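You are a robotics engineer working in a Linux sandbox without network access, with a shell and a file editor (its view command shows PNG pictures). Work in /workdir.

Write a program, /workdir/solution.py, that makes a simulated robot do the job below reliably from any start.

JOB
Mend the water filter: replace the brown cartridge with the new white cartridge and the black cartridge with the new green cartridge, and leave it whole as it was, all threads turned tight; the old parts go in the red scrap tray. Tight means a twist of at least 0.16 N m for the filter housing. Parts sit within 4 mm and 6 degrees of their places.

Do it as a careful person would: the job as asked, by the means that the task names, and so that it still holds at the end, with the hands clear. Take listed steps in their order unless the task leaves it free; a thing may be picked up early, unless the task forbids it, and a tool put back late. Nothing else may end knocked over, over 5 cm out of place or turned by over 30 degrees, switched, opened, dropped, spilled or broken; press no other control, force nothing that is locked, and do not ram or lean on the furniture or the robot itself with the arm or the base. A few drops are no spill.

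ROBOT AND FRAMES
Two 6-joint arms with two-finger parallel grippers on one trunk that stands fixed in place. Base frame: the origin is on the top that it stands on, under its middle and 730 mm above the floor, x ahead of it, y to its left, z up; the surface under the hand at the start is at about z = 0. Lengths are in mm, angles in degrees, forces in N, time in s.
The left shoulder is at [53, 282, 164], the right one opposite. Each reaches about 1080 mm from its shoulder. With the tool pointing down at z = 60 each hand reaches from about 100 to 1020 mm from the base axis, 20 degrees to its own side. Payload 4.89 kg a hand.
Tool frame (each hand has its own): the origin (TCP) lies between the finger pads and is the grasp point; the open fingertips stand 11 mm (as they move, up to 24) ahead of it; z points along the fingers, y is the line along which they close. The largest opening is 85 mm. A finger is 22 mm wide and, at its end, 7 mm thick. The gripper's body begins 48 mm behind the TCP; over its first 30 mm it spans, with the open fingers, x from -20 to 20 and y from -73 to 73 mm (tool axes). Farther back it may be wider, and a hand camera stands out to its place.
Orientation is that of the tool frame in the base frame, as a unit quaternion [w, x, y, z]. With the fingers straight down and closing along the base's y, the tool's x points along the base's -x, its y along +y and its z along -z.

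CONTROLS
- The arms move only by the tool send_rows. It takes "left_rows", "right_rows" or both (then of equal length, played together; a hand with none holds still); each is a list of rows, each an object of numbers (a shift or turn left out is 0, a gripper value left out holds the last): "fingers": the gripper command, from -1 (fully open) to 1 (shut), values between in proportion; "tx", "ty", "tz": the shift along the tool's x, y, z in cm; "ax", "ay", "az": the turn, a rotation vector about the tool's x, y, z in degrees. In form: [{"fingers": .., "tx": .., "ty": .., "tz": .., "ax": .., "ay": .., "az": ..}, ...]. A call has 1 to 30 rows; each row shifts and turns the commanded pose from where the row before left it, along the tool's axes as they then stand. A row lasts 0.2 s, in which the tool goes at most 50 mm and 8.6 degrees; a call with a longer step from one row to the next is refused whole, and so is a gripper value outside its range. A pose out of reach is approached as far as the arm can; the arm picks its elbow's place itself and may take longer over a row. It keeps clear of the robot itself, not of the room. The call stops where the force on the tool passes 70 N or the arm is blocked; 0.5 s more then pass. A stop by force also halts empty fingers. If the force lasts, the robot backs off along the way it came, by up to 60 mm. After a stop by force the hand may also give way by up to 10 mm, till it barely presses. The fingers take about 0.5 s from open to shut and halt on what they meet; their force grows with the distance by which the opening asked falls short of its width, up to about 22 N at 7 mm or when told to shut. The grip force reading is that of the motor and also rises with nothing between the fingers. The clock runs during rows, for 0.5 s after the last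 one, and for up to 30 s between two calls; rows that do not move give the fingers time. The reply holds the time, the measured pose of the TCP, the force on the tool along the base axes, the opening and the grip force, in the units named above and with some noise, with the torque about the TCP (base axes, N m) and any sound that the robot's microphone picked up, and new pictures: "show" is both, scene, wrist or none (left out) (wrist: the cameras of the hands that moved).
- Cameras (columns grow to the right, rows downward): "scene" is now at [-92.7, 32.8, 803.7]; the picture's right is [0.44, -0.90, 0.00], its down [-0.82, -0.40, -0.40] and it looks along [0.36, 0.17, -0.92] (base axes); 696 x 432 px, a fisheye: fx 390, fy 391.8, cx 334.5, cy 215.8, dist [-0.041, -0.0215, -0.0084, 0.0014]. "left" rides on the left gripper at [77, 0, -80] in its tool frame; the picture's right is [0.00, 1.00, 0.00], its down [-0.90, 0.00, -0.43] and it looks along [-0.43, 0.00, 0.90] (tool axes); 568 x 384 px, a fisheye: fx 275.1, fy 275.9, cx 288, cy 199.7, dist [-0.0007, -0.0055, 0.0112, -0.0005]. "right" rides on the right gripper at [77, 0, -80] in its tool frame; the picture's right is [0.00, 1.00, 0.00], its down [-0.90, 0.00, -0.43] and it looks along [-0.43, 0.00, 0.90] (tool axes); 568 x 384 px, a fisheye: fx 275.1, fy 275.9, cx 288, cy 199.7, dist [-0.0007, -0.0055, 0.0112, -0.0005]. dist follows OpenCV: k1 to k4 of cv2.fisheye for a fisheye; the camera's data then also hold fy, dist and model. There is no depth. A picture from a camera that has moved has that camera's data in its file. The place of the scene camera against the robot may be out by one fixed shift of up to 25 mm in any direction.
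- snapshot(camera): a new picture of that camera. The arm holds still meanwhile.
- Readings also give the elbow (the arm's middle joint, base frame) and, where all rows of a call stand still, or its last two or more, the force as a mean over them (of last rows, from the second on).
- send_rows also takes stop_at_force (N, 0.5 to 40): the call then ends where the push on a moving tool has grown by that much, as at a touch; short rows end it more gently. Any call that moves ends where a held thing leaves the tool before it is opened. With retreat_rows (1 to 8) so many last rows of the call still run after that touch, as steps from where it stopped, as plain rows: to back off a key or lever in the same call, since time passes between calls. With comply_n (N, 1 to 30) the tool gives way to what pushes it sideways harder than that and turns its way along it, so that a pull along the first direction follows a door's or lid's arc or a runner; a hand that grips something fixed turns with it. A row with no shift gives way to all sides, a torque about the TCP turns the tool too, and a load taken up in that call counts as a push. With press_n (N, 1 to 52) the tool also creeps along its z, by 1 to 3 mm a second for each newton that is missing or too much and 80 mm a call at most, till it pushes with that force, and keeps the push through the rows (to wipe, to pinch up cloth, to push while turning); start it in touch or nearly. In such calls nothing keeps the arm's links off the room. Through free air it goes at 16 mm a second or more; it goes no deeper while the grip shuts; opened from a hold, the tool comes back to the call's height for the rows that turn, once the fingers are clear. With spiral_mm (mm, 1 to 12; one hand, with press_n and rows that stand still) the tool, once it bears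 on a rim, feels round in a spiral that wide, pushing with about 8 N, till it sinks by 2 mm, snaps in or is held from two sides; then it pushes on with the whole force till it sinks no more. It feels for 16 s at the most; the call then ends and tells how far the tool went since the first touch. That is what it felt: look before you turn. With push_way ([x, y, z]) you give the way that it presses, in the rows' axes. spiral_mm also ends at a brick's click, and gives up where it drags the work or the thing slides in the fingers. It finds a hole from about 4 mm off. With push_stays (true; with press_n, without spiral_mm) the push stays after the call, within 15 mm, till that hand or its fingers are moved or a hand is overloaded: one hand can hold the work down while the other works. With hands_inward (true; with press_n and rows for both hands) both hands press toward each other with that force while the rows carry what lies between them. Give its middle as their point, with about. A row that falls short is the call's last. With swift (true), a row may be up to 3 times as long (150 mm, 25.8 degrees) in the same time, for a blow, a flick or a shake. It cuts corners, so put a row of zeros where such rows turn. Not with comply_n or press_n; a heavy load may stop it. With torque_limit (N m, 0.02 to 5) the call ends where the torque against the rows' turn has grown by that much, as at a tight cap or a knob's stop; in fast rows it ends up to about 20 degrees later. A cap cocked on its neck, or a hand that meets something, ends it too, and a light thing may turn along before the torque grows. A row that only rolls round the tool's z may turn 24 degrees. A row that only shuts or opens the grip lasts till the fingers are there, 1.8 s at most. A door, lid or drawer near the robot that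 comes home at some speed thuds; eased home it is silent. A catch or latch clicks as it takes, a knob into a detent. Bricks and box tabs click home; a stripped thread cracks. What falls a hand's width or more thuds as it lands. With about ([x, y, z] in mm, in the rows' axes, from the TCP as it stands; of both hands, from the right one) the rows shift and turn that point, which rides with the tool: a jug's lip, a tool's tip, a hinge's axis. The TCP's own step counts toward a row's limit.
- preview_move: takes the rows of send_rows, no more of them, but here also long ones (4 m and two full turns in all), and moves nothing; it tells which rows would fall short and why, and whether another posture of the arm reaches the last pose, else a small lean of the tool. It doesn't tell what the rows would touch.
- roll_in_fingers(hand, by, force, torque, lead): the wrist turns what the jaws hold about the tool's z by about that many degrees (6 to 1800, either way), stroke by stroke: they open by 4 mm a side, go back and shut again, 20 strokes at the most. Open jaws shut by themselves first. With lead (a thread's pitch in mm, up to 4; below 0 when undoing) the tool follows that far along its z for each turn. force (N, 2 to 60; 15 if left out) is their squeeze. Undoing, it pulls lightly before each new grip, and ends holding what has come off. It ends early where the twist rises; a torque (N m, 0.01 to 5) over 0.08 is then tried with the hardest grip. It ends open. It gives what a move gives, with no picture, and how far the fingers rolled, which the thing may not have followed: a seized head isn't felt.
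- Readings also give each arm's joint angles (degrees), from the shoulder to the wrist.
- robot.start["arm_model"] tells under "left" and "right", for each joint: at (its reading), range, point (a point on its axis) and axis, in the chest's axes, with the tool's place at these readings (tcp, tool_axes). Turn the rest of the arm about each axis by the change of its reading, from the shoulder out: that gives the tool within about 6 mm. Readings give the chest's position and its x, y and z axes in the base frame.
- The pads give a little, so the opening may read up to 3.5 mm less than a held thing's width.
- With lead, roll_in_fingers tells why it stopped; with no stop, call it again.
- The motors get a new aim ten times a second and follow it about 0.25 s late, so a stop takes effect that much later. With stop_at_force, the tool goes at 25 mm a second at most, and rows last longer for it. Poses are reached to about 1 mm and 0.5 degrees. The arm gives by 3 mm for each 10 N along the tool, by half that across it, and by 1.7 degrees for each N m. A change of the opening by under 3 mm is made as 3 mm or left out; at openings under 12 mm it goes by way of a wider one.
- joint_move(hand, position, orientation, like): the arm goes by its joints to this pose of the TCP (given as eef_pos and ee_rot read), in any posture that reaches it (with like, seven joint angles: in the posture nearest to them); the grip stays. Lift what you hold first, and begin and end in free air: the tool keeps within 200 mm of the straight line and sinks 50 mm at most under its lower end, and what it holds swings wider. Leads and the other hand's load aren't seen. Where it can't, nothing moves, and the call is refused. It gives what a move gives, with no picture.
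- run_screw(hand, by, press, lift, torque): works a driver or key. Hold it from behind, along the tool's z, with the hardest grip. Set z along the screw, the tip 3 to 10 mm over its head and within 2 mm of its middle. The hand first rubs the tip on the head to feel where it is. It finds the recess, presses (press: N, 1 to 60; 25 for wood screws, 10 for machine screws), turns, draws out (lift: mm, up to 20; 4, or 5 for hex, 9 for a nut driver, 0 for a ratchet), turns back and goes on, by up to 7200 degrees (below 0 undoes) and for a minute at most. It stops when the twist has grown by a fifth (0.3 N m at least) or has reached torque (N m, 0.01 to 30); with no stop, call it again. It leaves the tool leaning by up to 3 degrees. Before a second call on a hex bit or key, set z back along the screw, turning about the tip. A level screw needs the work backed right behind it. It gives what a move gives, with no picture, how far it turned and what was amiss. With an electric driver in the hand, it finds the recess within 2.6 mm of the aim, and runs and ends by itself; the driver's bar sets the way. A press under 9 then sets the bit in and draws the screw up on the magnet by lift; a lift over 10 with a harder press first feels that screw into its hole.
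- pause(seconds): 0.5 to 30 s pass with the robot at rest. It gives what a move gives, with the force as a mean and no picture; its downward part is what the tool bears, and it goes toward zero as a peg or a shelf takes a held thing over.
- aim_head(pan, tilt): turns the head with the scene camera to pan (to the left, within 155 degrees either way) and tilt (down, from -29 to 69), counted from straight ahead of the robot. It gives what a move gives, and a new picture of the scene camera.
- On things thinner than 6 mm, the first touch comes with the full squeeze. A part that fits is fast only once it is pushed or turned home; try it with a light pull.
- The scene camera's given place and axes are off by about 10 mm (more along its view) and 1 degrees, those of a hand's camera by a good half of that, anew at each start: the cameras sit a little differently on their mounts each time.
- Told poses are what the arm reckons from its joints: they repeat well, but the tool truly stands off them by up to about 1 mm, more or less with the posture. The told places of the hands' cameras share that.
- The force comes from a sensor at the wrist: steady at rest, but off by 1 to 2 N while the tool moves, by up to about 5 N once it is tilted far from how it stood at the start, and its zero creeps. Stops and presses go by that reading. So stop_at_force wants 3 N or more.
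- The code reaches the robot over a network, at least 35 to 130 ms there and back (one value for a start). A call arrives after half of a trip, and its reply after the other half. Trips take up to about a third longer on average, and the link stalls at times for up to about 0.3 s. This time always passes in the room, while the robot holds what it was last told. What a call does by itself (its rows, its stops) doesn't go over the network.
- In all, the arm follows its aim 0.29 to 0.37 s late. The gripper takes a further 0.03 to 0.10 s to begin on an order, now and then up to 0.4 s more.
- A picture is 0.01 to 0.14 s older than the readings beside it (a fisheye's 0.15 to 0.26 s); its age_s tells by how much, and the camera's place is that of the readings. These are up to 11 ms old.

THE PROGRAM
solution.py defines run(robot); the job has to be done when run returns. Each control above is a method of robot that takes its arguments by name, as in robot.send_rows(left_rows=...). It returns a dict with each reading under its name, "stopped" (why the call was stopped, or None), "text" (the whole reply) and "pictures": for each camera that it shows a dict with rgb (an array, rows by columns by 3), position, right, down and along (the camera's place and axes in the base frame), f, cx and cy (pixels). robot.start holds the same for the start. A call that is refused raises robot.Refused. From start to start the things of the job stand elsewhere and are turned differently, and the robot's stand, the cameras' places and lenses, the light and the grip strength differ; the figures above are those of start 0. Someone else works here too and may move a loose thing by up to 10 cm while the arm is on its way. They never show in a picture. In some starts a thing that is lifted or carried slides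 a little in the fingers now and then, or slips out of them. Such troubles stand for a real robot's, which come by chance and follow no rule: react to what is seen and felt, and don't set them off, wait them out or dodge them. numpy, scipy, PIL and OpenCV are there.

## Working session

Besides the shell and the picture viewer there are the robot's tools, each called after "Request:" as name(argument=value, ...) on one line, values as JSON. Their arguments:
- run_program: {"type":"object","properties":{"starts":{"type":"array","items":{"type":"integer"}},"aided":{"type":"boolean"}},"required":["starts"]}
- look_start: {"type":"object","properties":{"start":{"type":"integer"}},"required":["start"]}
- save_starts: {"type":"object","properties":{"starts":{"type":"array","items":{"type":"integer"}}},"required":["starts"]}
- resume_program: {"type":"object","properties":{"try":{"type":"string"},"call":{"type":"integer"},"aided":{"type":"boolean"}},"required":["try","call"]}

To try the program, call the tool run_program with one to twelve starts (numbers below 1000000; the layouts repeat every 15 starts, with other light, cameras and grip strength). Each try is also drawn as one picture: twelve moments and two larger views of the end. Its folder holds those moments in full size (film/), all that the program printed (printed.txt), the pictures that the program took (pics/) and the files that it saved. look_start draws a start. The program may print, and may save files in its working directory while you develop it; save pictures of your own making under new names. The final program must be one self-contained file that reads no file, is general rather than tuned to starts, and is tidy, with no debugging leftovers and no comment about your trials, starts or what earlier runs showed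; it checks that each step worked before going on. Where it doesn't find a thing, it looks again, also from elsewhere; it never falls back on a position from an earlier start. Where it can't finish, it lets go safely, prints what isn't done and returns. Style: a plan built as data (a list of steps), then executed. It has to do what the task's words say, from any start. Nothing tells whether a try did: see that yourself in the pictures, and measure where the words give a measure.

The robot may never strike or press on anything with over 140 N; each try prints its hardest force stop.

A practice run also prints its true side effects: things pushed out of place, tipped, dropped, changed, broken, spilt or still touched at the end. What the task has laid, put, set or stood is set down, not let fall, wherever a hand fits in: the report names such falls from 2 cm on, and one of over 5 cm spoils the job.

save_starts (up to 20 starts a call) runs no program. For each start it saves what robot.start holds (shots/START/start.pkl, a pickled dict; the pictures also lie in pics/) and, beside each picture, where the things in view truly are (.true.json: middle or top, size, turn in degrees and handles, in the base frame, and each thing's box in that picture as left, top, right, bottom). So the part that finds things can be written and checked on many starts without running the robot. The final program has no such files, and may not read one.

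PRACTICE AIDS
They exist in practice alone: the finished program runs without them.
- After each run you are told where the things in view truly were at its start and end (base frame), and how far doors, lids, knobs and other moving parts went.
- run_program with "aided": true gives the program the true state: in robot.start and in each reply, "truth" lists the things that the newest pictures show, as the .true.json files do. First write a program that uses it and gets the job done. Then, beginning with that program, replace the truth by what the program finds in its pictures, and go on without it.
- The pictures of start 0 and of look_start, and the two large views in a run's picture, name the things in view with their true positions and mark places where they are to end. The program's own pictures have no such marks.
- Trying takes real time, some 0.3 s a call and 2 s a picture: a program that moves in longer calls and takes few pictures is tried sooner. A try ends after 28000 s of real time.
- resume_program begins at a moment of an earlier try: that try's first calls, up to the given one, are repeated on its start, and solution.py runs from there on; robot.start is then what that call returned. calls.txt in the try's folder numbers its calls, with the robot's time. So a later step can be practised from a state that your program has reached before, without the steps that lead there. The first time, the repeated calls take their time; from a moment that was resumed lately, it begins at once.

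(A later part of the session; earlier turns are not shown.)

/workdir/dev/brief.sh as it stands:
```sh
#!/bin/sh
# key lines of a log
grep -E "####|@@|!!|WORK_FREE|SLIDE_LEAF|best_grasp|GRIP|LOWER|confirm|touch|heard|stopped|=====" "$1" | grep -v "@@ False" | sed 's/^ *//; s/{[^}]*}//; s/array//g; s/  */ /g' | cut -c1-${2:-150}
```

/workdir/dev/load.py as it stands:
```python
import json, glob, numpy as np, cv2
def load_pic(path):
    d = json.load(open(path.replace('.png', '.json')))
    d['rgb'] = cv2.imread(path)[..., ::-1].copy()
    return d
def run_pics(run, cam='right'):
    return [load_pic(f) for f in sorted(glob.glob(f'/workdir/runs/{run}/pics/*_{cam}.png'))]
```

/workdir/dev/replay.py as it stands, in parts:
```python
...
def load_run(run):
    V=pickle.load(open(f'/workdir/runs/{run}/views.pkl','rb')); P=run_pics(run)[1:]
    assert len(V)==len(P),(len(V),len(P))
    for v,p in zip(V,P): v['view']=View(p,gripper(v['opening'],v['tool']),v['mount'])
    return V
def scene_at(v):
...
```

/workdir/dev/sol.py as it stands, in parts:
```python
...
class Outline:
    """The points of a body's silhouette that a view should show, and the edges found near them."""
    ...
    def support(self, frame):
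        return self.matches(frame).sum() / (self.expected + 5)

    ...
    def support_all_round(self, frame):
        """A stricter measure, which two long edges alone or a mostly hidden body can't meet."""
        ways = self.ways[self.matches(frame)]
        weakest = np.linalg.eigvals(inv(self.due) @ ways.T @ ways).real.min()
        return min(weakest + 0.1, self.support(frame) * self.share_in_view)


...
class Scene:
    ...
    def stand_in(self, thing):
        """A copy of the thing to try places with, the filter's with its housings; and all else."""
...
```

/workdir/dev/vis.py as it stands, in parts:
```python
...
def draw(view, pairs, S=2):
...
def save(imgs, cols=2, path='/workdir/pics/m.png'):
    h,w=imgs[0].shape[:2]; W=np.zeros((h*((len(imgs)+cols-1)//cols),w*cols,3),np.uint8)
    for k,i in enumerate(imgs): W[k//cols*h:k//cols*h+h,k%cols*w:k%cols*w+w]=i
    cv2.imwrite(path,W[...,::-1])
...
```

Request:
run_program(starts=[18,51,44,41,17,20,24,27], aided=true)

```text
start 18: the program ran to its end; ended at 771 s after 479 calls; force stops 0; side effects: none; picture: runs/032_start18/film.png
truly, at the start (base frame, mm): white cartridge middle [616.0, -319.0, 60.0], turned 36.0 degrees; green cartridge middle [380.0, -140.0, 60.0], turned 139.0 degrees; pink cartridge middle [475.0, 25.0, 96.0], turned 90.0 degrees; filter housing middle [475.0, -155.0, 111.0], turned 90.0 degrees; filter housing middle [475.0, -65.0, 111.0], turned 90.0 degrees; filter housing middle [475.0, 25.0, 111.0], turned 90.0 degrees; brown cartridge middle [475.0, -155.0, 96.0], turned 90.0 degrees; black cartridge middle [475.0, -65.0, 96.0], turned 90.0 degrees; purifier scrap top [475.0, 270.0, 16.0], turned 90.0 degrees; water filter base middle [475.0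, -43.0, 75.0], turned 90.0 degrees; red scrap tray middle [475.0, 270.0, 30.0], turned 90.0 degrees; grey board middle [475.0, -45.0, 10.0], turned 90.0 degrees; filter leaflet middle [184.0, -44.0, 133.0], turned 90.0 degrees
truly, at the end (base frame, mm): white cartridge middle [473.0, -155.0, 96.0], turned 95.0 degrees; green cartridge middle [474.0, -65.0, 96.0], turned 115.0 degrees; pink cartridge middle [474.0, 25.0, 96.0], turned 90.0 degrees; filter housing middle [473.0, -155.0, 111.0], turned -163.0 degrees; filter housing middle [474.0, -65.0, 111.0], turned -163.0 degrees; filter housing middle [474.0, 25.0, 111.0], turned 90.0 degrees; brown cartridge middle [433.0, 257.0, 64.0], turned 75.0 degrees; black cartridge middle [540.0, 230.0, 64.0], turned 111.0 degrees; purifier scrap top [475.0, 270.0, 16.0], turned 90.0 degrees; water filter base middle [474.0, -44.0, 75.0], turned 90.0 degrees; filter leaflet middle [184.0, -41.0, 133.0], turned 89.0 degrees; grey board middle [475.0, -45.0, 10.0], turned 90.0 degrees; red scrap tray middle [475.0, 270.0, 30.0], turned 90.0 degrees
Trying again: the brown cartridge slipped out of the fingers
Trying again: the black cartridge slipped out of the fingers
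Trying again: the green cartridge slipped out of the fingers
The filter is mended.

start 51: the program ran to its end; ended at 840 s after 490 calls; force stops 0; side effects: none; picture: runs/032_start51/film.png
truly, at the start (base frame, mm): white cartridge middle [516.0, -449.0, 60.0], turned -37.0 degrees; green cartridge middle [612.0, -255.0, 60.0], turned -143.0 degrees; pink cartridge middle [475.0, 25.0, 96.0], turned 90.0 degrees; filter housing middle [475.0, -155.0, 111.0], turned 90.0 degrees; filter housing middle [475.0, -65.0, 111.0], turned 90.0 degrees; filter housing middle [475.0, 25.0, 111.0], turned 90.0 degrees; brown cartridge middle [475.0, -155.0, 96.0], turned 90.0 degrees; black cartridge middle [475.0, -65.0, 96.0], turned 90.0 degrees; purifier scrap top [475.0, 270.0, 16.0], turned 90.0 degrees; water filter base middle [475.0, -44.0, 75.0], turned 90.0 degrees; red scrap tray middle [475.0, 270.0, 30.0], turned 90.0 degrees; grey board middle [475.0, -45.0, 10.0], turned 90.0 degrees; filter leaflet middle [175.0, -78.0, 133.0], turned 87.0 degrees
truly, at the end (base frame, mm): white cartridge middle [472.0, -155.0, 96.0], turned -117.0 degrees; green cartridge middle [473.0, -64.0, 96.0], turned 172.0 degrees; pink cartridge middle [474.0, 25.0, 96.0], turned 89.0 degrees; filter housing middle [473.0, -155.0, 111.0], turned -154.0 degrees; filter housing middle [473.0, -65.0, 111.0], turned -164.0 degrees; filter housing middle [474.0, 25.0, 111.0], turned 90.0 degrees; brown cartridge middle [435.0, 257.0, 64.0], turned 84.0 degrees; black cartridge middle [516.0, 230.0, 64.0], turned 149.0 degrees; purifier scrap top [475.0, 270.0, 16.0], turned 90.0 degrees; water filter base middle [474.0, -44.0, 75.0], turned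 90.0 degrees; filter leaflet middle [169.0, -73.0, 133.0], turned 87.0 degrees; grey board middle [475.0, -45.0, 10.0], turned 90.0 degrees; red scrap tray middle [475.0, 270.0, 30.0], turned 90.0 degrees
Trying again: the housing 1 slipped out of the fingers
Trying again: the brown cartridge slipped out of the fingers
Trying again: the white cartridge slipped out of the fingers
Trying again: the housing 1 slipped out of the fingers
The filter is mended.

start 44: the program ran to its end; ended at 1026 s after 595 calls; force stops 0; side effects: none; picture: runs/032_start44/film.png
truly, at the start (base frame, mm): white cartridge middle [386.0, -202.0, 60.0], turned -4.0 degrees; green cartridge middle [606.0, -414.0, 60.0], turned 89.0 degrees; pink cartridge middle [475.0, 25.0, 96.0], turned 90.0 degrees; filter housing middle [475.0, -155.0, 111.0], turned 90.0 degrees; filter housing middle [475.0, -65.0, 111.0], turned 90.0 degrees; filter housing middle [475.0, 25.0, 111.0], turned 90.0 degrees; brown cartridge middle [475.0, -155.0, 96.0], turned 90.0 degrees; black cartridge middle [475.0, -65.0, 96.0], turned 90.0 degrees; purifier scrap top [475.0, 270.0, 16.0], turned 90.0 degrees; water filter base middle [475.0, -44.0, 75.0], turned 90.0 degrees; red scrap tray middle [475.0, 270.0, 30.0], turned 90.0 degrees; grey board middle [475.0, -45.0, 10.0], turned 90.0 degrees; filter leaflet middle [181.0, -41.0, 133.0], turned 95.0 degrees
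truly, at the end (base frame, mm): white cartridge middle [472.0, -156.0, 96.0], turned -104.0 degrees; green cartridge middle [474.0, -66.0, 96.0], turned 37.0 degrees; pink cartridge middle [475.0, 24.0, 96.0], turned 90.0 degrees; filter housing middle [473.0, -156.0, 111.0], turned 72.0 degrees; filter housing middle [474.0, -66.0, 111.0], turned -134.0 degrees; filter housing middle [474.0, 24.0, 111.0], turned 90.0 degrees; brown cartridge middle [438.0, 256.0, 64.0], turned 88.0 degrees; black cartridge middle [544.0, 229.0, 64.0], turned 105.0 degrees; purifier scrap top [475.0, 270.0, 16.0], turned 90.0 degrees; water filter base middle [474.0, -44.0, 75.0], turned 90.0 degrees; filter leaflet middle [181.0, -37.0, 133.0], turned 95.0 degrees; grey board middle [475.0, -45.0, 10.0], turned 90.0 degrees; red scrap tray middle [475.0, 270.0, 30.0], turned 90.0 degrees
Trying again: the housing 1 slipped out of the fingers
Trying again: the hand was stopped on its way
Trying again: the brown cartridge slipped out of the fingers
Trying again: the white cartridge slipped out of the fingers
Trying again: the housing 1 slipped out of the fingers
Trying again: the housing 2 did not go right down
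The filter is mended.

start 41: the program ran to its end; ended at 827 s after 444 calls; force stops 0; side effects: none; picture: runs/032_start41/film.png
truly, at the start (base frame, mm): white cartridge middle [608.0, -323.0, 60.0], turned 166.0 degrees; green cartridge middle [462.0, -192.0, 60.0], turned 125.0 degrees; pink cartridge middle [475.0, 125.0, 96.0], turned 90.0 degrees; filter housing middle [475.0, -55.0, 111.0], turned 90.0 degrees; filter housing middle [475.0, 35.0, 111.0], turned 90.0 degrees; filter housing middle [475.0, 125.0, 111.0], turned 90.0 degrees; brown cartridge middle [475.0, -55.0, 96.0], turned 90.0 degrees; black cartridge middle [475.0, 35.0, 96.0], turned 90.0 degrees; purifier scrap top [475.0, 370.0, 16.0], turned 90.0 degrees; water filter base middle [475.0, 56.0, 75.0], turned 90.0 degrees; red scrap tray middle [475.0, 370.0, 30.0], turned 90.0 degrees; grey board middle [475.0, 55.0, 10.0], turned 90.0 degrees
truly, at the end (base frame, mm): white cartridge middle [474.0, -55.0, 96.0], turned -135.0 degrees; green cartridge middle [475.0, 34.0, 96.0], turned -165.0 degrees; pink cartridge middle [475.0, 125.0, 96.0], turned 90.0 degrees; filter housing middle [474.0, -55.0, 111.0], turned -161.0 degrees; filter housing middle [541.0, -287.0, 75.0], turned 115.0 degrees; filter housing middle [475.0, 125.0, 111.0], turned 90.0 degrees; brown cartridge middle [437.0, 355.0, 64.0], turned 16.0 degrees; black cartridge middle [517.0, 327.0, 64.0], turned 59.0 degrees; purifier scrap top [475.0, 370.0, 16.0], turned 90.0 degrees; water filter base middle [475.0, 56.0, 75.0], turned 90.0 degrees; filter leaflet middle [184.0, -29.0, 133.0], turned 87.0 degrees; grey board middle [475.0, 55.0, 10.0], turned 90.0 degrees
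truly, parts that move: herb spinner crank turns from 0 (shut) to 360 (open) degrees: -0 at the start, -0 to -0 on the way, -0 at the end
Trying again: the housing 2 slipped out of the fingers
Trying again: the green cartridge slipped out of the fingers
Could not fit the green cartridge: not to be seen: green cartridge.
Not done: fit the green cartridge; put the housing over the green cartridge; tighten the housing of the green cartridge; put the leaflet back if it was slid aside; take the hand clear and look the work over.

start 17: the program ran to its end; ended at 740 s after 450 calls; force stops 0; side effects: none; picture: runs/032_start17/film.png
truly, at the start (base frame, mm): white cartridge middle [609.0, -250.0, 60.0], turned -162.0 degrees; green cartridge middle [460.0, -279.0, 60.0], turned -134.0 degrees; pink cartridge middle [475.0, 125.0, 96.0], turned 90.0 degrees; filter housing middle [475.0, -55.0, 111.0], turned 90.0 degrees; filter housing middle [475.0, 35.0, 111.0], turned 90.0 degrees; filter housing middle [475.0, 125.0, 111.0], turned 90.0 degrees; brown cartridge middle [475.0, -55.0, 96.0], turned 90.0 degrees; black cartridge middle [475.0, 35.0, 96.0], turned 90.0 degrees; purifier scrap top [475.0, 370.0, 16.0], turned 90.0 degrees; red scrap tray middle [475.0, 370.0, 30.0], turned 90.0 degrees; water filter base middle [475.0, 56.0, 75.0], turned 90.0 degrees; grey board middle [475.0, 55.0, 10.0], turned 90.0 degrees
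truly, at the end (base frame, mm): white cartridge middle [474.0, -56.0, 96.0], turned -42.0 degrees; green cartridge middle [473.0, 34.0, 96.0], turned -104.0 degrees; pink cartridge middle [475.0, 124.0, 96.0], turned 90.0 degrees; filter housing middle [474.0, -56.0, 111.0], turned -139.0 degrees; filter housing middle [474.0, 34.0, 111.0], turned -148.0 degrees; filter housing middle [475.0, 124.0, 111.0], turned 90.0 degrees; brown cartridge middle [434.0, 355.0, 64.0], turned 17.0 degrees; black cartridge middle [515.0, 328.0, 64.0], turned 74.0 degrees; purifier scrap top [475.0, 370.0, 16.0], turned 90.0 degrees; water filter base middle [474.0, 56.0, 75.0], turned 90.0 degrees; filter leaflet middle [175.0, -24.0, 133.0], turned 93.0 degrees; grey board middle [475.0, 55.0, 10.0], turned 90.0 degrees
Trying again: the housing 1 slipped out of the fingers
Trying again: the brown cartridge slipped out of the fingers
Trying again: the housing 1 slipped out of the fingers
The filter is mended.

start 20: the program ran to its end; ended at 813 s after 451 calls; force stops 1, the hardest at 75 N; side effects: none; picture: runs/032_start20/film.png
truly, at the start (base frame, mm): white cartridge middle [593.0, -82.0, 60.0], turned 15.0 degrees; green cartridge middle [485.0, -206.0, 60.0], turned -151.0 degrees; pink cartridge middle [475.0, 125.0, 96.0], turned 90.0 degrees; filter housing middle [475.0, -55.0, 111.0], turned 90.0 degrees; filter housing middle [475.0, 35.0, 111.0], turned 90.0 degrees; filter housing middle [475.0, 125.0, 111.0], turned 90.0 degrees; brown cartridge middle [475.0, -55.0, 96.0], turned 90.0 degrees; black cartridge middle [475.0, 35.0, 96.0], turned 90.0 degrees; purifier scrap top [475.0, 370.0, 16.0], turned 90.0 degrees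; red scrap tray middle [475.0, 370.0, 30.0], turned 90.0 degrees; water filter base middle [475.0, 56.0, 75.0], turned 90.0 degrees; grey board middle [475.0, 55.0, 10.0], turned 90.0 degrees
truly, at the end (base frame, mm): white cartridge middle [474.0, -55.0, 96.0], turned 45.0 degrees; green cartridge middle [475.0, 34.0, 96.0], turned -167.0 degrees; pink cartridge middle [475.0, 124.0, 96.0], turned 90.0 degrees; filter housing middle [474.0, -56.0, 111.0], turned -160.0 degrees; filter housing middle [474.0, 34.0, 111.0], turned 103.0 degrees; filter housing middle [475.0, 124.0, 111.0], turned 90.0 degrees; brown cartridge middle [435.0, 356.0, 64.0], turned -15.0 degrees; black cartridge middle [410.0, 414.0, 64.0], turned -88.0 degrees; purifier scrap top [475.0, 370.0, 16.0], turned 90.0 degrees; water filter base middle [474.0, 56.0, 75.0], turned 90.0 degrees; filter leaflet middle [178.0, 17.0, 133.0], turned 86.0 degrees; grey board middle [475.0, 55.0, 10.0], turned 90.0 degrees
Trying again: the housing 2 slipped out of the fingers
Trying again: the hand was stopped on its way
Trying again: the housing 2 is not where it was
The filter is mended.

start 24: the program ran to its end; ended at 263 s after 117 calls; force stops 0; side effects: none; picture: runs/032_start24/film.png
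truly, at the start (base frame, mm): white cartridge middle [534.0, -398.0, 60.0], turned -76.0 degrees; green cartridge middle [573.0, -114.0, 60.0], turned 133.0 degrees; pink cartridge middle [475.0, 75.0, 96.0], turned 90.0 degrees; filter housing middle [475.0, -105.0, 111.0], turned 90.0 degrees; filter housing middle [475.0, -15.0, 111.0], turned 90.0 degrees; filter housing middle [475.0, 75.0, 111.0], turned 90.0 degrees; brown cartridge middle [475.0, -105.0, 96.0], turned 90.0 degrees; black cartridge middle [475.0, -15.0, 96.0], turned 90.0 degrees; purifier scrap top [475.0, 320.0, 16.0], turned 90.0 degrees; filter leaflet middle [174.0, 107.0, 133.0], turned 92.0 degrees; water filter base middle [475.0, 6.0, 75.0], turned 90.0 degrees; red scrap tray middle [475.0, 320.0, 30.0], turned 90.0 degrees; grey board middle [475.0, 5.0, 10.0], turned 90.0 degrees
truly, at the end (base frame, mm): white cartridge middle [534.0, -398.0, 60.0], turned -75.0 degrees; green cartridge middle [573.0, -114.0, 60.0], turned 133.0 degrees; pink cartridge middle [475.0, 75.0, 96.0], turned 90.0 degrees; filter housing middle [138.0, -179.0, 29.0], turned -75.0 degrees; filter housing middle [475.0, -15.0, 111.0], turned 90.0 degrees; filter housing middle [475.0, 75.0, 111.0], turned 90.0 degrees; brown cartridge middle [475.0, -105.0, 96.0], turned 90.0 degrees; black cartridge middle [475.0, -15.0, 96.0], turned 90.0 degrees; purifier scrap top [475.0, 320.0, 16.0], turned 90.0 degrees; water filter base middle [475.0, 6.0, 75.0], turned 90.0 degrees; grey board middle [475.0, 5.0, 10.0], turned 90.0 degrees
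Trying again: the housing 1 slipped out of the fingers
Could not unscrew the housing of the brown cartridge and stand it by: not to be seen: housing 1.
Not done: unscrew the housing of the brown cartridge and stand it by; put the brown cartridge in the scrap tray; fit the white cartridge; put the housing over the white cartridge; tighten the housing of the white cartridge; unscrew the housing of the black cartridge and stand it by; put the black cartridge in the scrap tray; fit the green cartridge; put the housing over the green cartridge; tighten the housing of the green cartridge; put the leaflet back if it was slid aside; take the hand clear and look the work over.

start 27: the program ran to its end; ended at 821 s after 496 calls; force stops 0; side effects: none; picture: runs/032_start27/film.png
truly, at the start (base frame, mm): white cartridge middle [514.0, -208.0, 60.0], turned 58.0 degrees; green cartridge middle [379.0, 93.0, 60.0], turned -61.0 degrees; pink cartridge middle [475.0, 125.0, 96.0], turned 90.0 degrees; filter housing middle [475.0, -55.0, 111.0], turned 90.0 degrees; filter housing middle [475.0, 35.0, 111.0], turned 90.0 degrees; filter housing middle [475.0, 125.0, 111.0], turned 90.0 degrees; brown cartridge middle [475.0, -55.0, 96.0], turned 90.0 degrees; black cartridge middle [475.0, 35.0, 96.0], turned 90.0 degrees; purifier scrap top [475.0, 370.0, 16.0], turned 90.0 degrees; red scrap tray middle [475.0, 370.0, 30.0], turned 90.0 degrees; water filter base middle [475.0, 56.0, 75.0], turned 90.0 degrees; grey board middle [475.0, 55.0, 10.0], turned 90.0 degrees
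truly, at the end (base frame, mm): white cartridge middle [473.0, -57.0, 96.0], turned 58.0 degrees; green cartridge middle [474.0, 32.0, 96.0], turned -95.0 degrees; pink cartridge middle [475.0, 123.0, 96.0], turned 90.0 degrees; filter housing middle [474.0, -57.0, 111.0], turned -155.0 degrees; filter housing middle [474.0, 33.0, 111.0], turned 132.0 degrees; filter housing middle [475.0, 123.0, 111.0], turned 90.0 degrees; brown cartridge middle [462.0, 353.0, 64.0], turned 21.0 degrees; black cartridge middle [544.0, 327.0, 64.0], turned 120.0 degrees; purifier scrap top [475.0, 370.0, 16.0], turned 90.0 degrees; water filter base middle [474.0, 55.0, 75.0], turned 90.0 degrees; filter leaflet middle [184.0, -51.0, 133.0], turned 94.0 degrees; grey board middle [475.0, 55.0, 10.0], turned 90.0 degrees
Trying again: the housing 1 slipped out of the fingers
Trying again: the housing 1 slipped out of the fingers
Trying again: the housing 2 slipped out of the fingers
Trying again: the black cartridge slipped out of the fingers
The filter is mended.
```

```bash
cd /workdir; for s in 41 24 20; do echo "=== $s"; dev/brief.sh runs/032_start$s/log.txt 170 | grep -A22 "####" | tail -$([ $s = 20 ] && echo 30 || echo 10); done
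```

```text
=== 41
confirm green cartridge True n119 s0.87 [ 582.4 -119.1 59.5] d [0.3 0.9 0. ] err [-0.6 -0.1 -0.5] tilt 180 lean 0.0 rise -36.0
confirm green cartridge True n132 s0.91 [ 582.1 -118.9 59.5] d [-0.2 0.2 0. ] err [-0.9 0.1 -0.5] tilt 180 lean 0.0 rise -36.0
GRIP green cartridge 38
LOWER [475.2 35.2 126.9 -75. 15.1] 6 ((2.5, 0), (-2.5, 0), (0, 2.5), (0, -2.5))
> t668.7 13 [475.5 34.1 126.9 -74.7 15.2] F [-1.3 1. 1.8] T -0.050 w 38.1 stopped in row 10 : touch 
!! find Unfinished not to be seen: green cartridge
!! bring Unfinished not to be seen: green cartridge
SLIDE_LEAFLET -36.8
@@ (([185.3, 6.1, 0. ]), 0) truth [([185.0, 5.0, 133.0], 0)]
@@ (([184.6, -28.9, 0. ]), 0) truth [([184.0, -29.0, 133.0], 0)]
=== 24
######## drop housing 1 foot [ 403. -125. 162.4]
> t101.4 5 [ 384.9 -129.4 293.2 -192.9 -0.3] F [-0.4 -0.4 0.8] T 0.000 w 56.2 ['heard: thud, thud']
!! travel Setback the housing 1 slipped out of the fingers
!! set_down Setback the housing 1 slipped out of the fingers
!! find Unfinished not to be seen: housing 1
!! bring Unfinished not to be seen: housing 1
=== 20
######## drop housing 2 foot [438.7 18. 172.1]
!! travel Setback the housing 2 slipped out of the fingers
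!! set_down Setback the housing 2 slipped out of the fingers
@@ (([429.2, 92. , 114.2]), 46) truth [([433.0, 13.0, 166.0], 40)]
best_grasp housing 2 Goal -> ([429. 79.7 126. -91.1 15. ], 58) cpu 0.6
> t502.3 13 [419.4 76.1 210.2 -90.4 14.1] F [-2.6 1.8 2.4] T -0.070 w 85.2 stopped in row 13 : the force on the tool passed its limit at 75 N (the readings are from after
!! travel Setback the hand was stopped on its way
!! approach Setback the hand was stopped on its way
best_grasp housing 2 Goal -> ([429. 79.7 126. 88.9 -15. ], 58) cpu 0.6
@@ (([473.2, 35. , 119.6]), 0) truth [([474.0, 35.0, 119.0], 0)]
confirm housing 2 True n106 s0.76 [473.2 35. 119.6] d [ 0. -0. -0.] err [-0.8 0. 0.6] tilt 0 lean 0.0 rise 8.6
!! approach Setback the housing 2 is not where it was
confirm housing 2 True n84 s0.87 [474.4 34.7 119.1] d [ 1.2 -0.3 -0.4] err [ 0.4 -0.3 0.1] tilt 0 lean 0.0 rise 8.1
confirm housing 2 True n103 s0.81 [474.4 34.4 118.6] d [ 0. -0.4 -0.6] err [ 0.4 -0.6 -0.4] tilt 0 lean 0.0 rise 7.6
GRIP housing 2 43.0
> t538.2 8 [ 474.4 34.6 187.7 -109.8 0.2] F [-0.2 -0.3 -0.4] T 0.010 w 42.8 stopped in row 4 : touch ['stops so far: 1, the hardest at 75 N']
LOWER [ 402.4 -285.8 144.2 150. 0.2] 25.0 ()
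> t568.2 12 [ 402.7 -285.4 143.7 -210.2 0.2] F [0.2 0.3 0.7] T 0.010 w 42.8 stopped in row 9 : touch ['stops so far: 1, the hardest at 75 N']
confirm housing 2 True n100 s0.89 [ 403. -286. 75.] d [ 1. -0.1 0. ] err [0. 0. 0.] tilt 0 lean 0.0 rise -36.0
===== put the black cartridge in the scrap tray t 572.2 cpu 56
best_grasp black cartridge Goal -> ([474.6 34.6 127. 60. 15. ], 38) cpu 0.5
confirm black cartridge True n60 s0.77 [473.6 35.7 95.4] d [-1. 1.1 -0.1] err [-0.4 0.7 -0.6] tilt 0 lean 0.0 rise -0.1
confirm black cartridge True n68 s0.81 [473.4 36.1 95.6] d [-0.2 0.4 0.1] err [-0.6 1.1 -0.4] tilt 0 lean 0.0 rise 0.1
```

```bash
cd /workdir && awk '/t668.7/{f=1} f' runs/032_start41/log.txt | sed 's/^ *//; s/  */ /g' | cut -c1-190 | head -50; echo; awk '/drop housing 2/{f=1} f' runs/032_start20/log.txt | sed 's/^ *//; s/  */ /g' | cut -c1-190 | head -30
```

```text
> t668.7 13 {'stop_at_force': 4.0} [475.5 34.1 126.9 -74.7 15.2] F [-1.3 1. 1.8] T -0.050 w 38.1 stopped in row 10 : touch 
RELEASE
> t669.8 1 [475.5 34.1 126.9 -74.7 15.1] F [-1.3 1. 1.7] T -0.040 w 58.0 
> t671.5 5 [475.2 34.1 182.5 -74.7 15.2] F [-1.1 0.7 0.9] T -0.060 w 58.0 
> t672.6 picture [475.2 34.1 182.2 -74.7 15.2]
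FIND green cartridge
> t673.9 picture [475.2 34.1 182.2 -74.7 15.2]
search View green cartridge -> False cpu 1.9
@@ False truth [([475.0, 34.0, 96.0], 180)]
TRAVEL [474.7 105. 240. -90. 0. ]
> t677.1 3 [474.7 104.3 240.2 -90. 0.1] F [-0.5 -0.7 0.8] T 0.000 w 58.0 
> t678.0 1 {'stop_at_force': 4.0} [474.6 104.2 240.1 -89.8 0.1] F [-0.4 -1.1 0.5] T 0.010 w 58.0 
> t679.1 picture [474.6 104.2 240.1 -89.8 0.1]
search View green cartridge -> False cpu 2.0
@@ False truth [([475.0, 34.0, 96.0], 180)]
TRAVEL [404.7 35. 240. 0. 0. ]
> t684.2 12 [405.4 34.5 240.2 0.1 -0.3] F [-0.4 0.1 0.8] T -0.010 w 58.0 
> t685.1 1 {'stop_at_force': 4.0} [405.4 34.7 240.1 -0. -0.3] F [-0.7 0.1 1. ] T -0.010 w 58.0 
> t686.2 picture [405.4 34.7 240.1 -0. -0.3]
search View green cartridge -> False cpu 2.5
@@ False truth [([475.0, 34.0, 96.0], 180)]
TRAVEL [474.7 -35. 240. 90. 0. ]
> t691.9 12 [ 475.3 -35.6 240.2 -269.7 0.1] F [-1.4 0.1 0.3] T 0.000 w 58.0 
> t692.8 1 {'stop_at_force': 4.0} [ 475.1 -35.5 240.1 -269.9 0. ] F [-1.3 0. 0.4] T 0.010 w 58.0 
> t693.9 picture [ 475.1 -35.5 240.1 -269.9 0. ]
search View green cartridge -> False cpu 1.9
@@ False truth [([475.0, 34.0, 96.0], 180)]
TRAVEL [544.5 28.9 240. 175. 0. ]
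> t699.0 12 [ 544.7 28.8 240.9 -185. 0. ] F [-0.4 -0.7 1. ] T -0.010 w 58.0 
> t699.9 1 {'stop_at_force': 4.0} [ 544.5 28.6 240.8 -185. 0.1] F [-0.6 -0.8 0.9] T 0.000 w 58.0 
> t701.0 picture [ 544.5 28.6 240.8 -185.2 0.1]
search View green cartridge -> False cpu 2.3
@@ False truth [([475.0, 34.0, 96.0], 180)]
TRAVEL [430. -60. 430. 0. 5.]
> t708.8 24 [429.9 -60.9 430.8 -0.1 4.9] F [-0.2 -0.4 1.2] T 0.000 w 58.0 
> t709.7 1 {'stop_at_force': 4.0} [430. -60.8 430.5 -0. 4.9] F [-0.1 -0.1 0.9] T 0.000 w 58.0 
> t710.8 picture [430. -60.9 430.5 -0. 4.9]
search View green cartridge -> False cpu 2.8
@@ False truth [([475.0, 34.0, 96.0], 180)]
TRAVEL [ 410. -280. 400. 0. 5.]
> t715.7 7 [ 409.5 -280. 400.4 -0. 4.9] F [-0.4 0.6 0.4] T 0.010 w 58.0 
> t716.6 1 {'stop_at_force': 4.0} [ 409.6 -280.1 400.3 -0. 4.9] F [-0.6 0.6 0.5] T 0.000 w 58.0 
> t717.8 picture [ 409.6 -280.1 400.3 -0. 4.9]
search View green cartridge -> False cpu 2.6
@@ False truth [([475.0, 34.0, 96.0], 180)]
TRAVEL [400. 60. 380. 0. 0.]
> t723.1 10 [399.3 60.5 380. -0.1 -0.1] F [-0.3 -0.3 0.4] T 0.000 w 58.0 
> t724.0 1 {'stop_at_force': 4.0} [399.6 60. 379.9 -0.1 -0.1] F [-0.5 -0.6 0.7] T -0.010 w 58.0 
> t725.1 picture [399.6 60. 380. -0.1 -0.1]
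search View green cartridge -> False cpu 2.5

######## drop housing 2 foot [438.7 18. 172.1]
> t409.7 3 [ 421.1 10. 303.9 -191.5 0.2] F [ 0.4 0.1 -0.8] T 0.010 w 56.4 
!! travel Setback the housing 2 slipped out of the fingers
!! set_down Setback the housing 2 slipped out of the fingers
BACK_OFF
RELEASE
> t414.3 1 [ 421.3 10. 303.8 -191.5 0.1] F [ 0.5 0.2 -0.6] T 0.010 w 76.4 
FIND housing 2
> t416.4 picture [ 421.3 10. 303.8 -191.5 0.1]
search View housing 2 -> False cpu 5.9
@@ False truth [([429.0, 14.0, 166.0], 41)]
TRAVEL [473.8 103.6 240. -90. 0. ]
> t424.2 6 [ 337.2 23.5 294.2 -230.2 0.1] F [-0.1 -0.4 -1. ] T 0.010 w 76.4 
> t429.6 23 [337. 84.4 252.7 -38.2 -0.1] F [-0.6 0.2 -0.5] T 0.010 w 76.4 
> t431.9 7 [473.7 102.7 240.4 -90. 0.2] F [ 0.5 -0.4 0.5] T 0.020 w 76.4 
> t432.9 1 {'stop_at_force': 4.0} [473.7 102.5 240.5 -90. 0.2] F [-0.1 -0.2 -0.3] T 0.010 w 76.4 
> t434.0 picture [473.7 102.5 240.5 -90. 0.2]
search View housing 2 -> False cpu 4.3
@@ False truth [([429.0, 14.0, 166.0], 41)]
TRAVEL [403.8 33.6 240. 0. 0. ]
> t440.0 4 [368.4 92.6 240.5 -76.5 0.1] F [ 0.5 0.3 -0.4] T 0.000 w 76.4 
> t442.4 8 [368. 46.6 240.4 -18.1 -0.1] F [ 0.5 -0.2 -0.4] T -0.010 w 76.4 
> t443.7 3 [403.4 33. 241. 0.2 0.1] F [-0.4 -0.7 0.5] T -0.020 w 76.4 
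> t444.7 1 {'stop_at_force': 4.0} [403.2 33.3 240.9 0.1 0.1] F [-0.4 -0.6 0.4] T -0.020 w 76.4 
> t445.8 picture [403.3 33.3 240.9 0.1 0.1]
search View housing 2 -> False cpu 5.3
@@ False truth [([433.0, 13.0, 167.0], 40)]
TRAVEL [473.8 -36.4 240. 90. 0. ]
> t454.6 8 [368.4 -23.1 239.8 72.4 0.2] F [ 0.1 0.2 -0.7] T -0.010 w 76.4 
> t456.1 4 [ 473.4 -36. 239.6 -269.7 0.4] F [ 0.1 -0.1 -0.8] T 0.000 w 76.4 
```

```bash
cd /workdir && cat dev/replay.py dev/vis.py | head -80; ls runs/032_start41/pics | grep right.png | tail -22 | tr '\n' ' '
```

```text
from vis import *
import pickle
def load_run(run):
    V=pickle.load(open(f'/workdir/runs/{run}/views.pkl','rb')); P=run_pics(run)[1:]
    assert len(V)==len(P),(len(V),len(P))
    for v,p in zip(V,P): v['view']=View(p,gripper(v['opening'],v['tool']),v['mount'])
    return V
def scene_at(v):
    sc=Scene(); sc.mount=v['mount']; sc.spreads=RESTING
    for c in ('brown','white','black','green'): sc.cartridges[c]=cartridge(c)
    for t in [sc.board,sc.leaflet,sc.tray,sc.filter]+sc.pieces:
        if t.name in v['things']:
            t.frame,s,r=v['things'][t.name]; t.frame=t.frame.copy(); t.lost=False
            if isinstance(t,Piece): t.socket,t.rise=s,r
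    return sc
import sys, time, json; sys.path.insert(0,'/workdir/dev')
from sol import *
from load import *
np.set_printoptions(suppress=True, precision=2, linewidth=200)
NOMINAL=rigid((77,0,-80)); a=np.radians(25.44); NOMINAL[:3,:3]=np.array([[0,1,0],[-np.cos(a),0,-np.sin(a)],[-np.sin(a),0,np.cos(a)]]).T
def mkview(p, mount, opening=85):
    v=View(p,None,mount); v.hand=gripper(opening, v.told@inv(NOMINAL)); return v
def pix(view, X):
    x,y,z=np.moveaxis(carried(inv(view.frame),X),-1,0); o=np.hypot(x,y)+1e-9; t=np.arctan2(o,z); s=t*np.polyval([*view.lens['dist'][::-1],1],t*t)/o
    return np.stack([view.lens['cx']+view.lens['f']*s*x, view.lens['cy']+view.lens['fy']*s*y],-1)
def draw(view, pairs, S=2):
    img=cv2.resize(view.lens['rgb'],None,fx=S,fy=S,interpolation=cv2.INTER_CUBIC)
    for body, others in pairs:
        o=Outline(view,body,others,2.5)
        for part in body.tinted():
            f=body.frame@part.frame; P,O,sh=part.outline(carried(inv(f),[view.eye]),6)
            for u in pix(view,carried(f,P[sh])): cv2.circle(img,tuple(((u+.5)*S-.5).round().astype(int).clip(-999,9999).tolist()),0,(255,0,255),-1)
        if len(o.points):
            e=o.misfit(body.frame)[2]
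            for u,ee in zip(pix(view,carried(view.frame,o.edges)),e): cv2.circle(img,tuple(((u+.5)*S-.5).round().astype(int).tolist()),1,(0,255,0) if abs(ee)<1.3 else (255,0,0),-1)
    return img
def save(imgs, cols=2, path='/workdir/pics/m.png'):
    h,w=imgs[0].shape[:2]; W=np.zeros((h*((len(imgs)+cols-1)//cols),w*cols,3),np.uint8)
    for k,i in enumerate(imgs): W[k//cols*h:k//cols*h+h,k%cols*w:k%cols*w+w]=i
    cv2.imwrite(path,W[...,::-1])
def yaw(f): return np.degrees(np.arctan2(f[1,0],f[0,0]))
415_right.png 421_right.png 427_right.png 428_right.png 432_right.png 435_right.png 438_right.png 441_right.png 444_right.png 448_right.png 451_right.png 454_right.png 457_right.png 460_right.png 464_right.png 467_right.png 470_right.png 473_right.png 476_right.png 479_right.png 486_right.png 495_right.png 
```

```bash
cd /workdir/dev && python3 - <<'E'
from replay import *
V=load_run('032_start41')
ks=[k for k,v in enumerate(V) if 660<v['t']<690]
for k in ks[:3]:
    print(V[k]['t'],{n:(f[:3,3].round().tolist(),s) for n,(f,s,r) in V[k]['things'].items()})
ims=[]
for k in ks[1:5]:
    sc=scene_at(V[k]); g=sc.cartridges['green']; b,o=sc.stand_in(g); ol=Outline(V[k]['view'],b,o,2.5); print(V[k]['t'],ol.expected,ol.support(b.frame),ol.share_in_view)
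    ims.append(draw(V[k]['view'],[(b,o)],S=1))
save(ims)
E
grep -n "t6[45][0-9]\|t66[0-8]" /workdir/runs/032_start41/log.txt | head -0; awk '/GRIP green/{n++} n>=3' /workdir/runs/032_start41/log.txt | head -30 | sed 's/^ *//; s/  */ /g' | cut -c1-170
```

```text
661.2 {'board': ([475.0, 55.0, 0.0], None), 'leaflet': ([186.0, 5.0, 0.0], None), 'scrap tray': ([477.0, 370.0, 12.0], None), 'filter': ([474.0, 36.0, 12.0], None), 'housing 1': ([474.0, -54.0, 48.0], 0), 'housing 2': ([541.0, -288.0, 12.0], None), 'housing 3': ([475.0, 126.0, 48.0], 2), 'brown cartridge': ([293.0, 626.0, 25.0], None), 'white cartridge': ([474.0, -54.0, 48.0], 0), 'black cartridge': ([474.0, 38.0, 68.0], 1), 'green cartridge': ([475.0, 35.0, 98.0], None)}
672.6 {'board': ([475.0, 55.0, 0.0], None), 'leaflet': ([186.0, 5.0, 0.0], None), 'scrap tray': ([477.0, 370.0, 12.0], None), 'filter': ([475.0, 35.0, 12.0], None), 'housing 1': ([473.0, -55.0, 48.0], 0), 'housing 2': ([541.0, -288.0, 12.0], None), 'housing 3': ([476.0, 125.0, 48.0], 2), 'brown cartridge': ([293.0, 626.0, 25.0], None), 'white cartridge': ([473.0, -55.0, 48.0], 0), 'black cartridge': ([475.0, 35.0, 68.0], 1), 'green cartridge': ([475.0, 35.0, 48.0], 1)}
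673.9 {'board': ([475.0, 55.0, 0.0], None), 'leaflet': ([186.0, 5.0, 0.0], None), 'scrap tray': ([477.0, 370.0, 12.0], None), 'filter': ([475.0, 35.0, 12.0], None), 'housing 1': ([473.0, -55.0, 48.0], 0), 'housing 2': ([541.0, -288.0, 12.0], None), 'housing 3': ([476.0, 125.0, 48.0], 2), 'brown cartridge': ([293.0, 626.0, 25.0], None), 'white cartridge': ([473.0, -55.0, 48.0], 0), 'black cartridge': ([475.0, 35.0, 68.0], 1), 'green cartridge': ([475.0, 35.0, 48.0], None)}
672.6 0 0.0 0.0
673.9 0 0.0 0.0
679.1 0 0.0 0.0
686.2 0 0.0 0.0
GRIP green cartridge 38
> t642.6 1 [ 582. -119.1 90.9 -225.1 15.1] F [-0.4 -1.3 1.2] T 0.050 w 38.1 
LIFT green cartridge
> t644.1 4 [ 581.5 -119.5 119.4 -225.1 15. ] F [ 0.3 -0.8 0.1] T 0.000 w 38.1 
> t645.3 picture [ 581.5 -119.5 119.2 -225.1 15. ]
track_held green cartridge None n110 s0.87 (still n109 s0.77) [ 581.6 -119.3 87.8] d [0. 0. 0.] err [-0.4 0.7 -0.2] tilt 180 lean 0.1 rise -36.0
SET_DOWN green cartridge Goal
TRAVEL [474.9 35.9 175.9 -75. 15.1]
> t647.8 7 [ 581.6 -119.6 259.3 -225.1 15. ] F [ 0.4 -0.8 0.3] T -0.010 w 38.1 
> t649.5 5 [ 598.3 -95.8 259.3 -256.2 15.1] F [ 0.5 -1.1 0.2] T -0.010 w 38.1 
> t654.0 19 [598.6 4.5 259.3 -32.8 15.3] F [-1.2 0.4 0.2] T -0.010 w 38.1 
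> t656.1 7 [474.7 35.7 258.9 -74.7 15.1] F [-1. 1.3 0.7] T -0.040 w 38.1 
> t660.1 9 {'stop_at_force': 4.0} [475.3 35.4 176.1 -74.7 15.1] F [-1.1 0.5 0.9] T -0.030 w 38.1 
> t661.2 picture [475.2 35.4 176.4 -74.7 15.1]
track_held green cartridge None n38 s0.77 (still n42 s0.43) [474.8 35.2 145. ] d [0. 0. 0.] err [-0.2 -0.8 0. ] tilt 179 lean 0.3 rise -36.0
track filter True n170 s0.90 [474.7 35. 12. ] d [ 0.3 -0.8 0. ] err [ 0. -0.] tilt 0 yaw 90.0 yaw -0.8
LOWER [475.2 35.2 126.9 -75. 15.1] 6 ((2.5, 0), (-2.5, 0), (0, 2.5), (0, -2.5))
> t666.1 15 {'stop_at_force': 4.0} [475.7 34.2 133.1 -74.7 15.1] F [-1.2 0.7 1.1] T -0.030 w 38.1 
> t668.7 13 {'stop_at_force': 4.0} [475.5 34.1 126.9 -74.7 15.2] F [-1.3 1. 1.8] T -0.050 w 38.1 stopped in row 10 : touch 
RELEASE
> t669.8 1 [475.5 34.1 126.9 -74.7 15.1] F [-1.3 1. 1.7] T -0.040 w 58.0 
> t671.5 5 [475.2 34.1 182.5 -74.7 15.2] F [-1.1 0.7 0.9] T -0.060 w 58.0 
> t672.6 picture [475.2 34.1 182.2 -74.7 15.2]
FIND green cartridge
> t673.9 picture [475.2 34.1 182.2 -74.7 15.2]
search View green cartridge -> False cpu 1.9
@@ False truth [([475.0, 34.0, 96.0], 180)]
TRAVEL [474.7 105. 240. -90. 0. ]
> t677.1 3 [474.7 104.3 240.2 -90. 0.1] F [-0.5 -0.7 0.8] T 0.000 w 58.0 
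> t678.0 1 {'stop_at_force': 4.0} [474.6 104.2 240.1 -89.8 0.1] F [-0.4 -1.1 0.5] T 0.010 w 58.0 
```

View /workdir/pics/m.png

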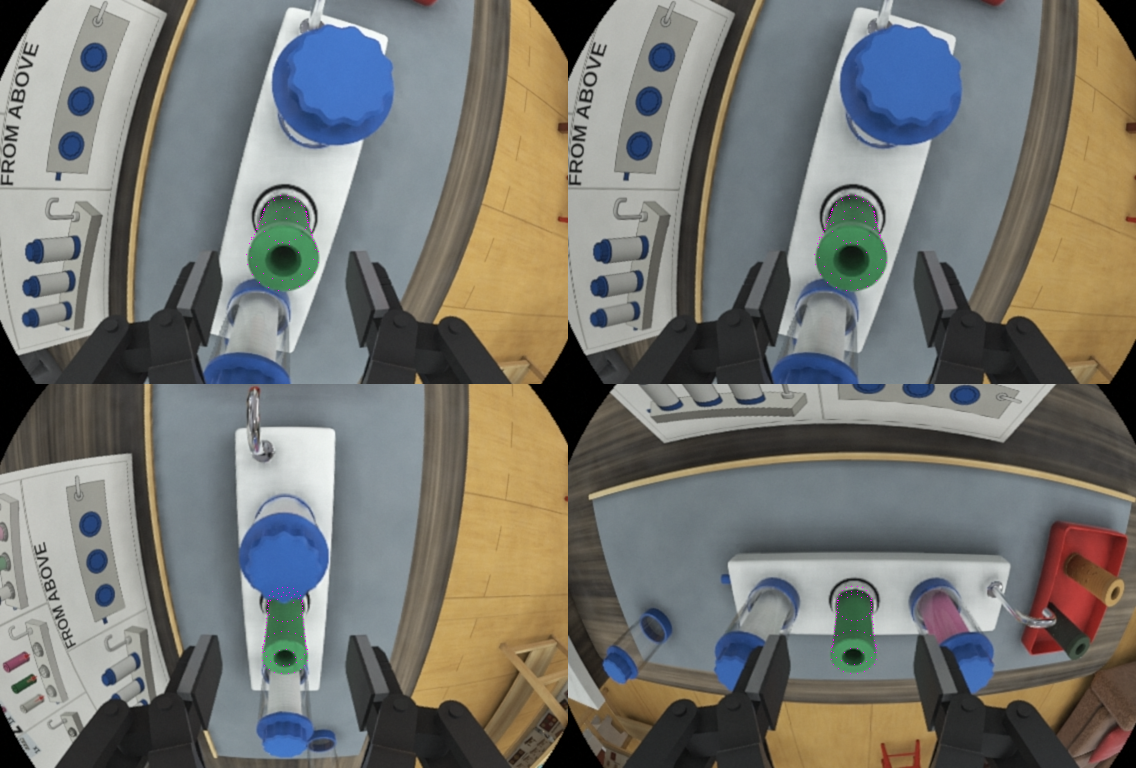

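```bash
cd /workdir && grep -n -E "(track|search|confirm)( View)? (brown|black)|####|=====" runs/032_start41/log.txt | sed 's/  */ /g' | cut -c1-190 | tail -32; echo; for d in runs/028_* runs/032_* runs/029_*; do echo -n "$d: "; grep -E "^ *track (brown|black|white|green|housing|scrap|leaflet|filter)[a-z 0-9]* False" $d/log.txt | awk '{print $2}' | sort | uniq -c | tr '\n' ' '; echo; done
```

```text
1:===== move the left arm out of the way t 0.0 cpu 0
3:===== survey the table t 5.4 cpu 0
41:===== unscrew the housing of the brown cartridge and stand it by t 31.9 cpu 5
103:===== put the brown cartridge in the scrap tray t 120.2 cpu 7
114: confirm brown cartridge True n105 s0.91 [474.2 -55.2 95.4] d [-1.2 -0. -0.1] err [-0.8 -0.2 -0.6] tilt 0 lean 0.0 rise -0.1
118: confirm brown cartridge True n99 s0.81 [473.9 -54.7 96.1] d [-0.2 0.5 0.7] err [-1.1 0.3 0.1] tilt 0 lean 0.0 rise 0.6
140: confirm brown cartridge True n133 s0.83 [435.9 356.5 63.5] d [-0.6 0.4 0. ] err [-1.1 1.5 -0.5] tilt 0 lean 0.0 rise -32.0
141:===== fit the white cartridge t 163.4 cpu 10
201:===== put the housing over the white cartridge t 231.3 cpu 13
243:===== tighten the housing of the white cartridge t 274.5 cpu 15
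310:===== unscrew the housing of the black cartridge and stand it by t 359.2 cpu 17
352: ######## drop housing 2 foot [474.4 33.9 95.3]
405:===== put the black cartridge in the scrap tray t 482.9 cpu 20
417: track brown cartridge False n24 s0.66 [435.9 356.5 63.5] d [0. 0. 0.] err [-1.1 1.5 -0.5] tilt 0 lean 0.0 rise -32.0
418: search View brown cartridge -> True cpu 0.9
421: confirm black cartridge True n81 s0.92 [474. 35.4 95.8] d [-0.9 1. 0.3] err [-1. 0.4 -0.2] tilt 0 lean 0.0 rise 0.3
425: confirm black cartridge True n87 s0.83 [474.4 35.7 96.3] d [0.4 0.3 0.5] err [-0.6 0.7 0.3] tilt 0 lean 0.0 rise 0.8
447: confirm black cartridge True n132 s0.91 [517.3 328.9 63.5] d [0.5 1. 0. ] err [ 0.3 1.9 -0.5] tilt 0 lean 0.0 rise -32.0
448:===== fit the green cartridge t 530.7 cpu 25
473: ######## drop green cartridge foot [358.4 -64.9 71.5]
530: track black cartridge False n33 s0.37 [517.3 328.9 63.5] d [0. 0. 0.] err [ 0.3 1.9 -0.5] tilt 0 lean 0.0 rise -32.0
531: search View black cartridge -> True cpu 0.0

runs/028_start110: 
runs/028_start111: 
runs/028_start112: 
runs/028_start113: 
runs/028_start114: 
runs/028_start115:       1 brown 
runs/028_start116:       1 brown 
runs/028_start117: 
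runs/028_start118: 
runs/028_start119: 
runs/028_start120: 
runs/028_start121: 
runs/032_start17:       1 white 
runs/032_start18: 
runs/032_start20:       1 housing 
runs/032_start24: 
runs/032_start27:       1 brown 
runs/032_start41:       1 black       1 brown       1 scrap 
runs/032_start44:       2 white 
runs/032_start51:       1 brown 
runs/029_start70: 
runs/029_start71: 
runs/029_start72:       1 brown       1 white 
runs/029_start73: 
runs/029_start74: 
runs/029_start76: 
runs/029_start78:       1 black       2 scrap 
runs/029_start81: 
runs/029_start83:       3 housing 
runs/029_start84:       1 housing       4 scrap 
```

```bash
cd /workdir/dev && sed -n '415,419p;527,533p' /workdir/runs/032_start41/log.txt | sed 's/  */ /g' | cut -c1-170; python3 - <<'E'
from replay import *
V=load_run('032_start41')
ims=[]
for name,c in (('brown cartridge','brown'),('black cartridge','black')):
    for k in range(1,len(V)-1):
        a,b=V[k]['things'].get(name),V[k+1]['things'].get(name)
        if a and b and norm(a[0][:3,3]-b[0][:3,3])>200 and V[k+1]['held']!=name and V[k]['held']!=name:
            print(k,V[k]['t'],a[0][:3,3],b[0][:3,3],V[k]['held'])
            for j in (k,k+1):
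                sc=scene_at(V[j]); g=sc.cartridges[c]; bd,o=sc.stand_in(g); ol=Outline(V[k]['view'],bd,o,2.5); print(ol.expected,ol.support(bd.frame),ol.support_all_round(bd.frame),ol.share_in_view)
            ims.append(draw(V[k]['view'],[(bd,o),scene_at(V[k]).stand_in(scene_at(V[k]).cartridges[c])][:1],S=2))
save(ims,cols=1)
E
```

```text
 > t492.4 2 {'stop_at_force': 4.0} [473. 35.2 182.4 45.2 -14.9] F [0.3 0.6 1.3] T 0.000 w 57.6 
 > t493.6 picture [473.2 35.3 182.6 45.2 -14.9]
 track brown cartridge False n24 s0.66 [435.9 356.5 63.5] d [0. 0. 0.] err [-1.1 1.5 -0.5] tilt 0 lean 0.0 rise -32.0
 search View brown cartridge -> True cpu 0.9
 @@ (array([247. , 636.4, 20.5]), 95) truth [([437.0, 355.0, 64.0], 0)]
 > t623.4 1 [ 598.7 -134.3 92.8 -225. -76.4] F [-2.2 1.3 3.1] T -0.130 w 58.5 
 > t625.1 5 [ 598.4 -135. 147.8 -225. -76.3] F [-2.4 1.5 2.5] T -0.150 w 58.5 
 > t626.2 picture [ 598.5 -135. 147.6 -225. -76.4]
 track black cartridge False n33 s0.37 [517.3 328.9 63.5] d [0. 0. 0.] err [ 0.3 1.9 -0.5] tilt 0 lean 0.0 rise -32.0
 search View black cartridge -> True cpu 0.0
 @@ (array([474.1, 38.1, 115.2]), 0) truth [([517.0, 327.0, 64.0], 0)]
 track green cartridge True n87 s0.66 [ 582.1 -120. 59.5] d [1.5 2.3 0. ] err [-0.9 -1. -0.5] tilt 180 lean 0.0 rise -8.0
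46 493.6 [435.92 356.46  16.  ] [293.21 626.1   24.69] None
29 0.35294117647058826 0.10000116717891812 0.4264705882352941
31 0.7777777777777778 0.5607235142118863 0.7209302325581395
60 626.2 [517.34 328.85  16.  ] [474.12  38.06  67.71] None
32 0.32432432432432434 0.1652423170536632 0.5818181818181818
32 0.4594594594594595 0.15981198589894244 0.34782608695652173
```

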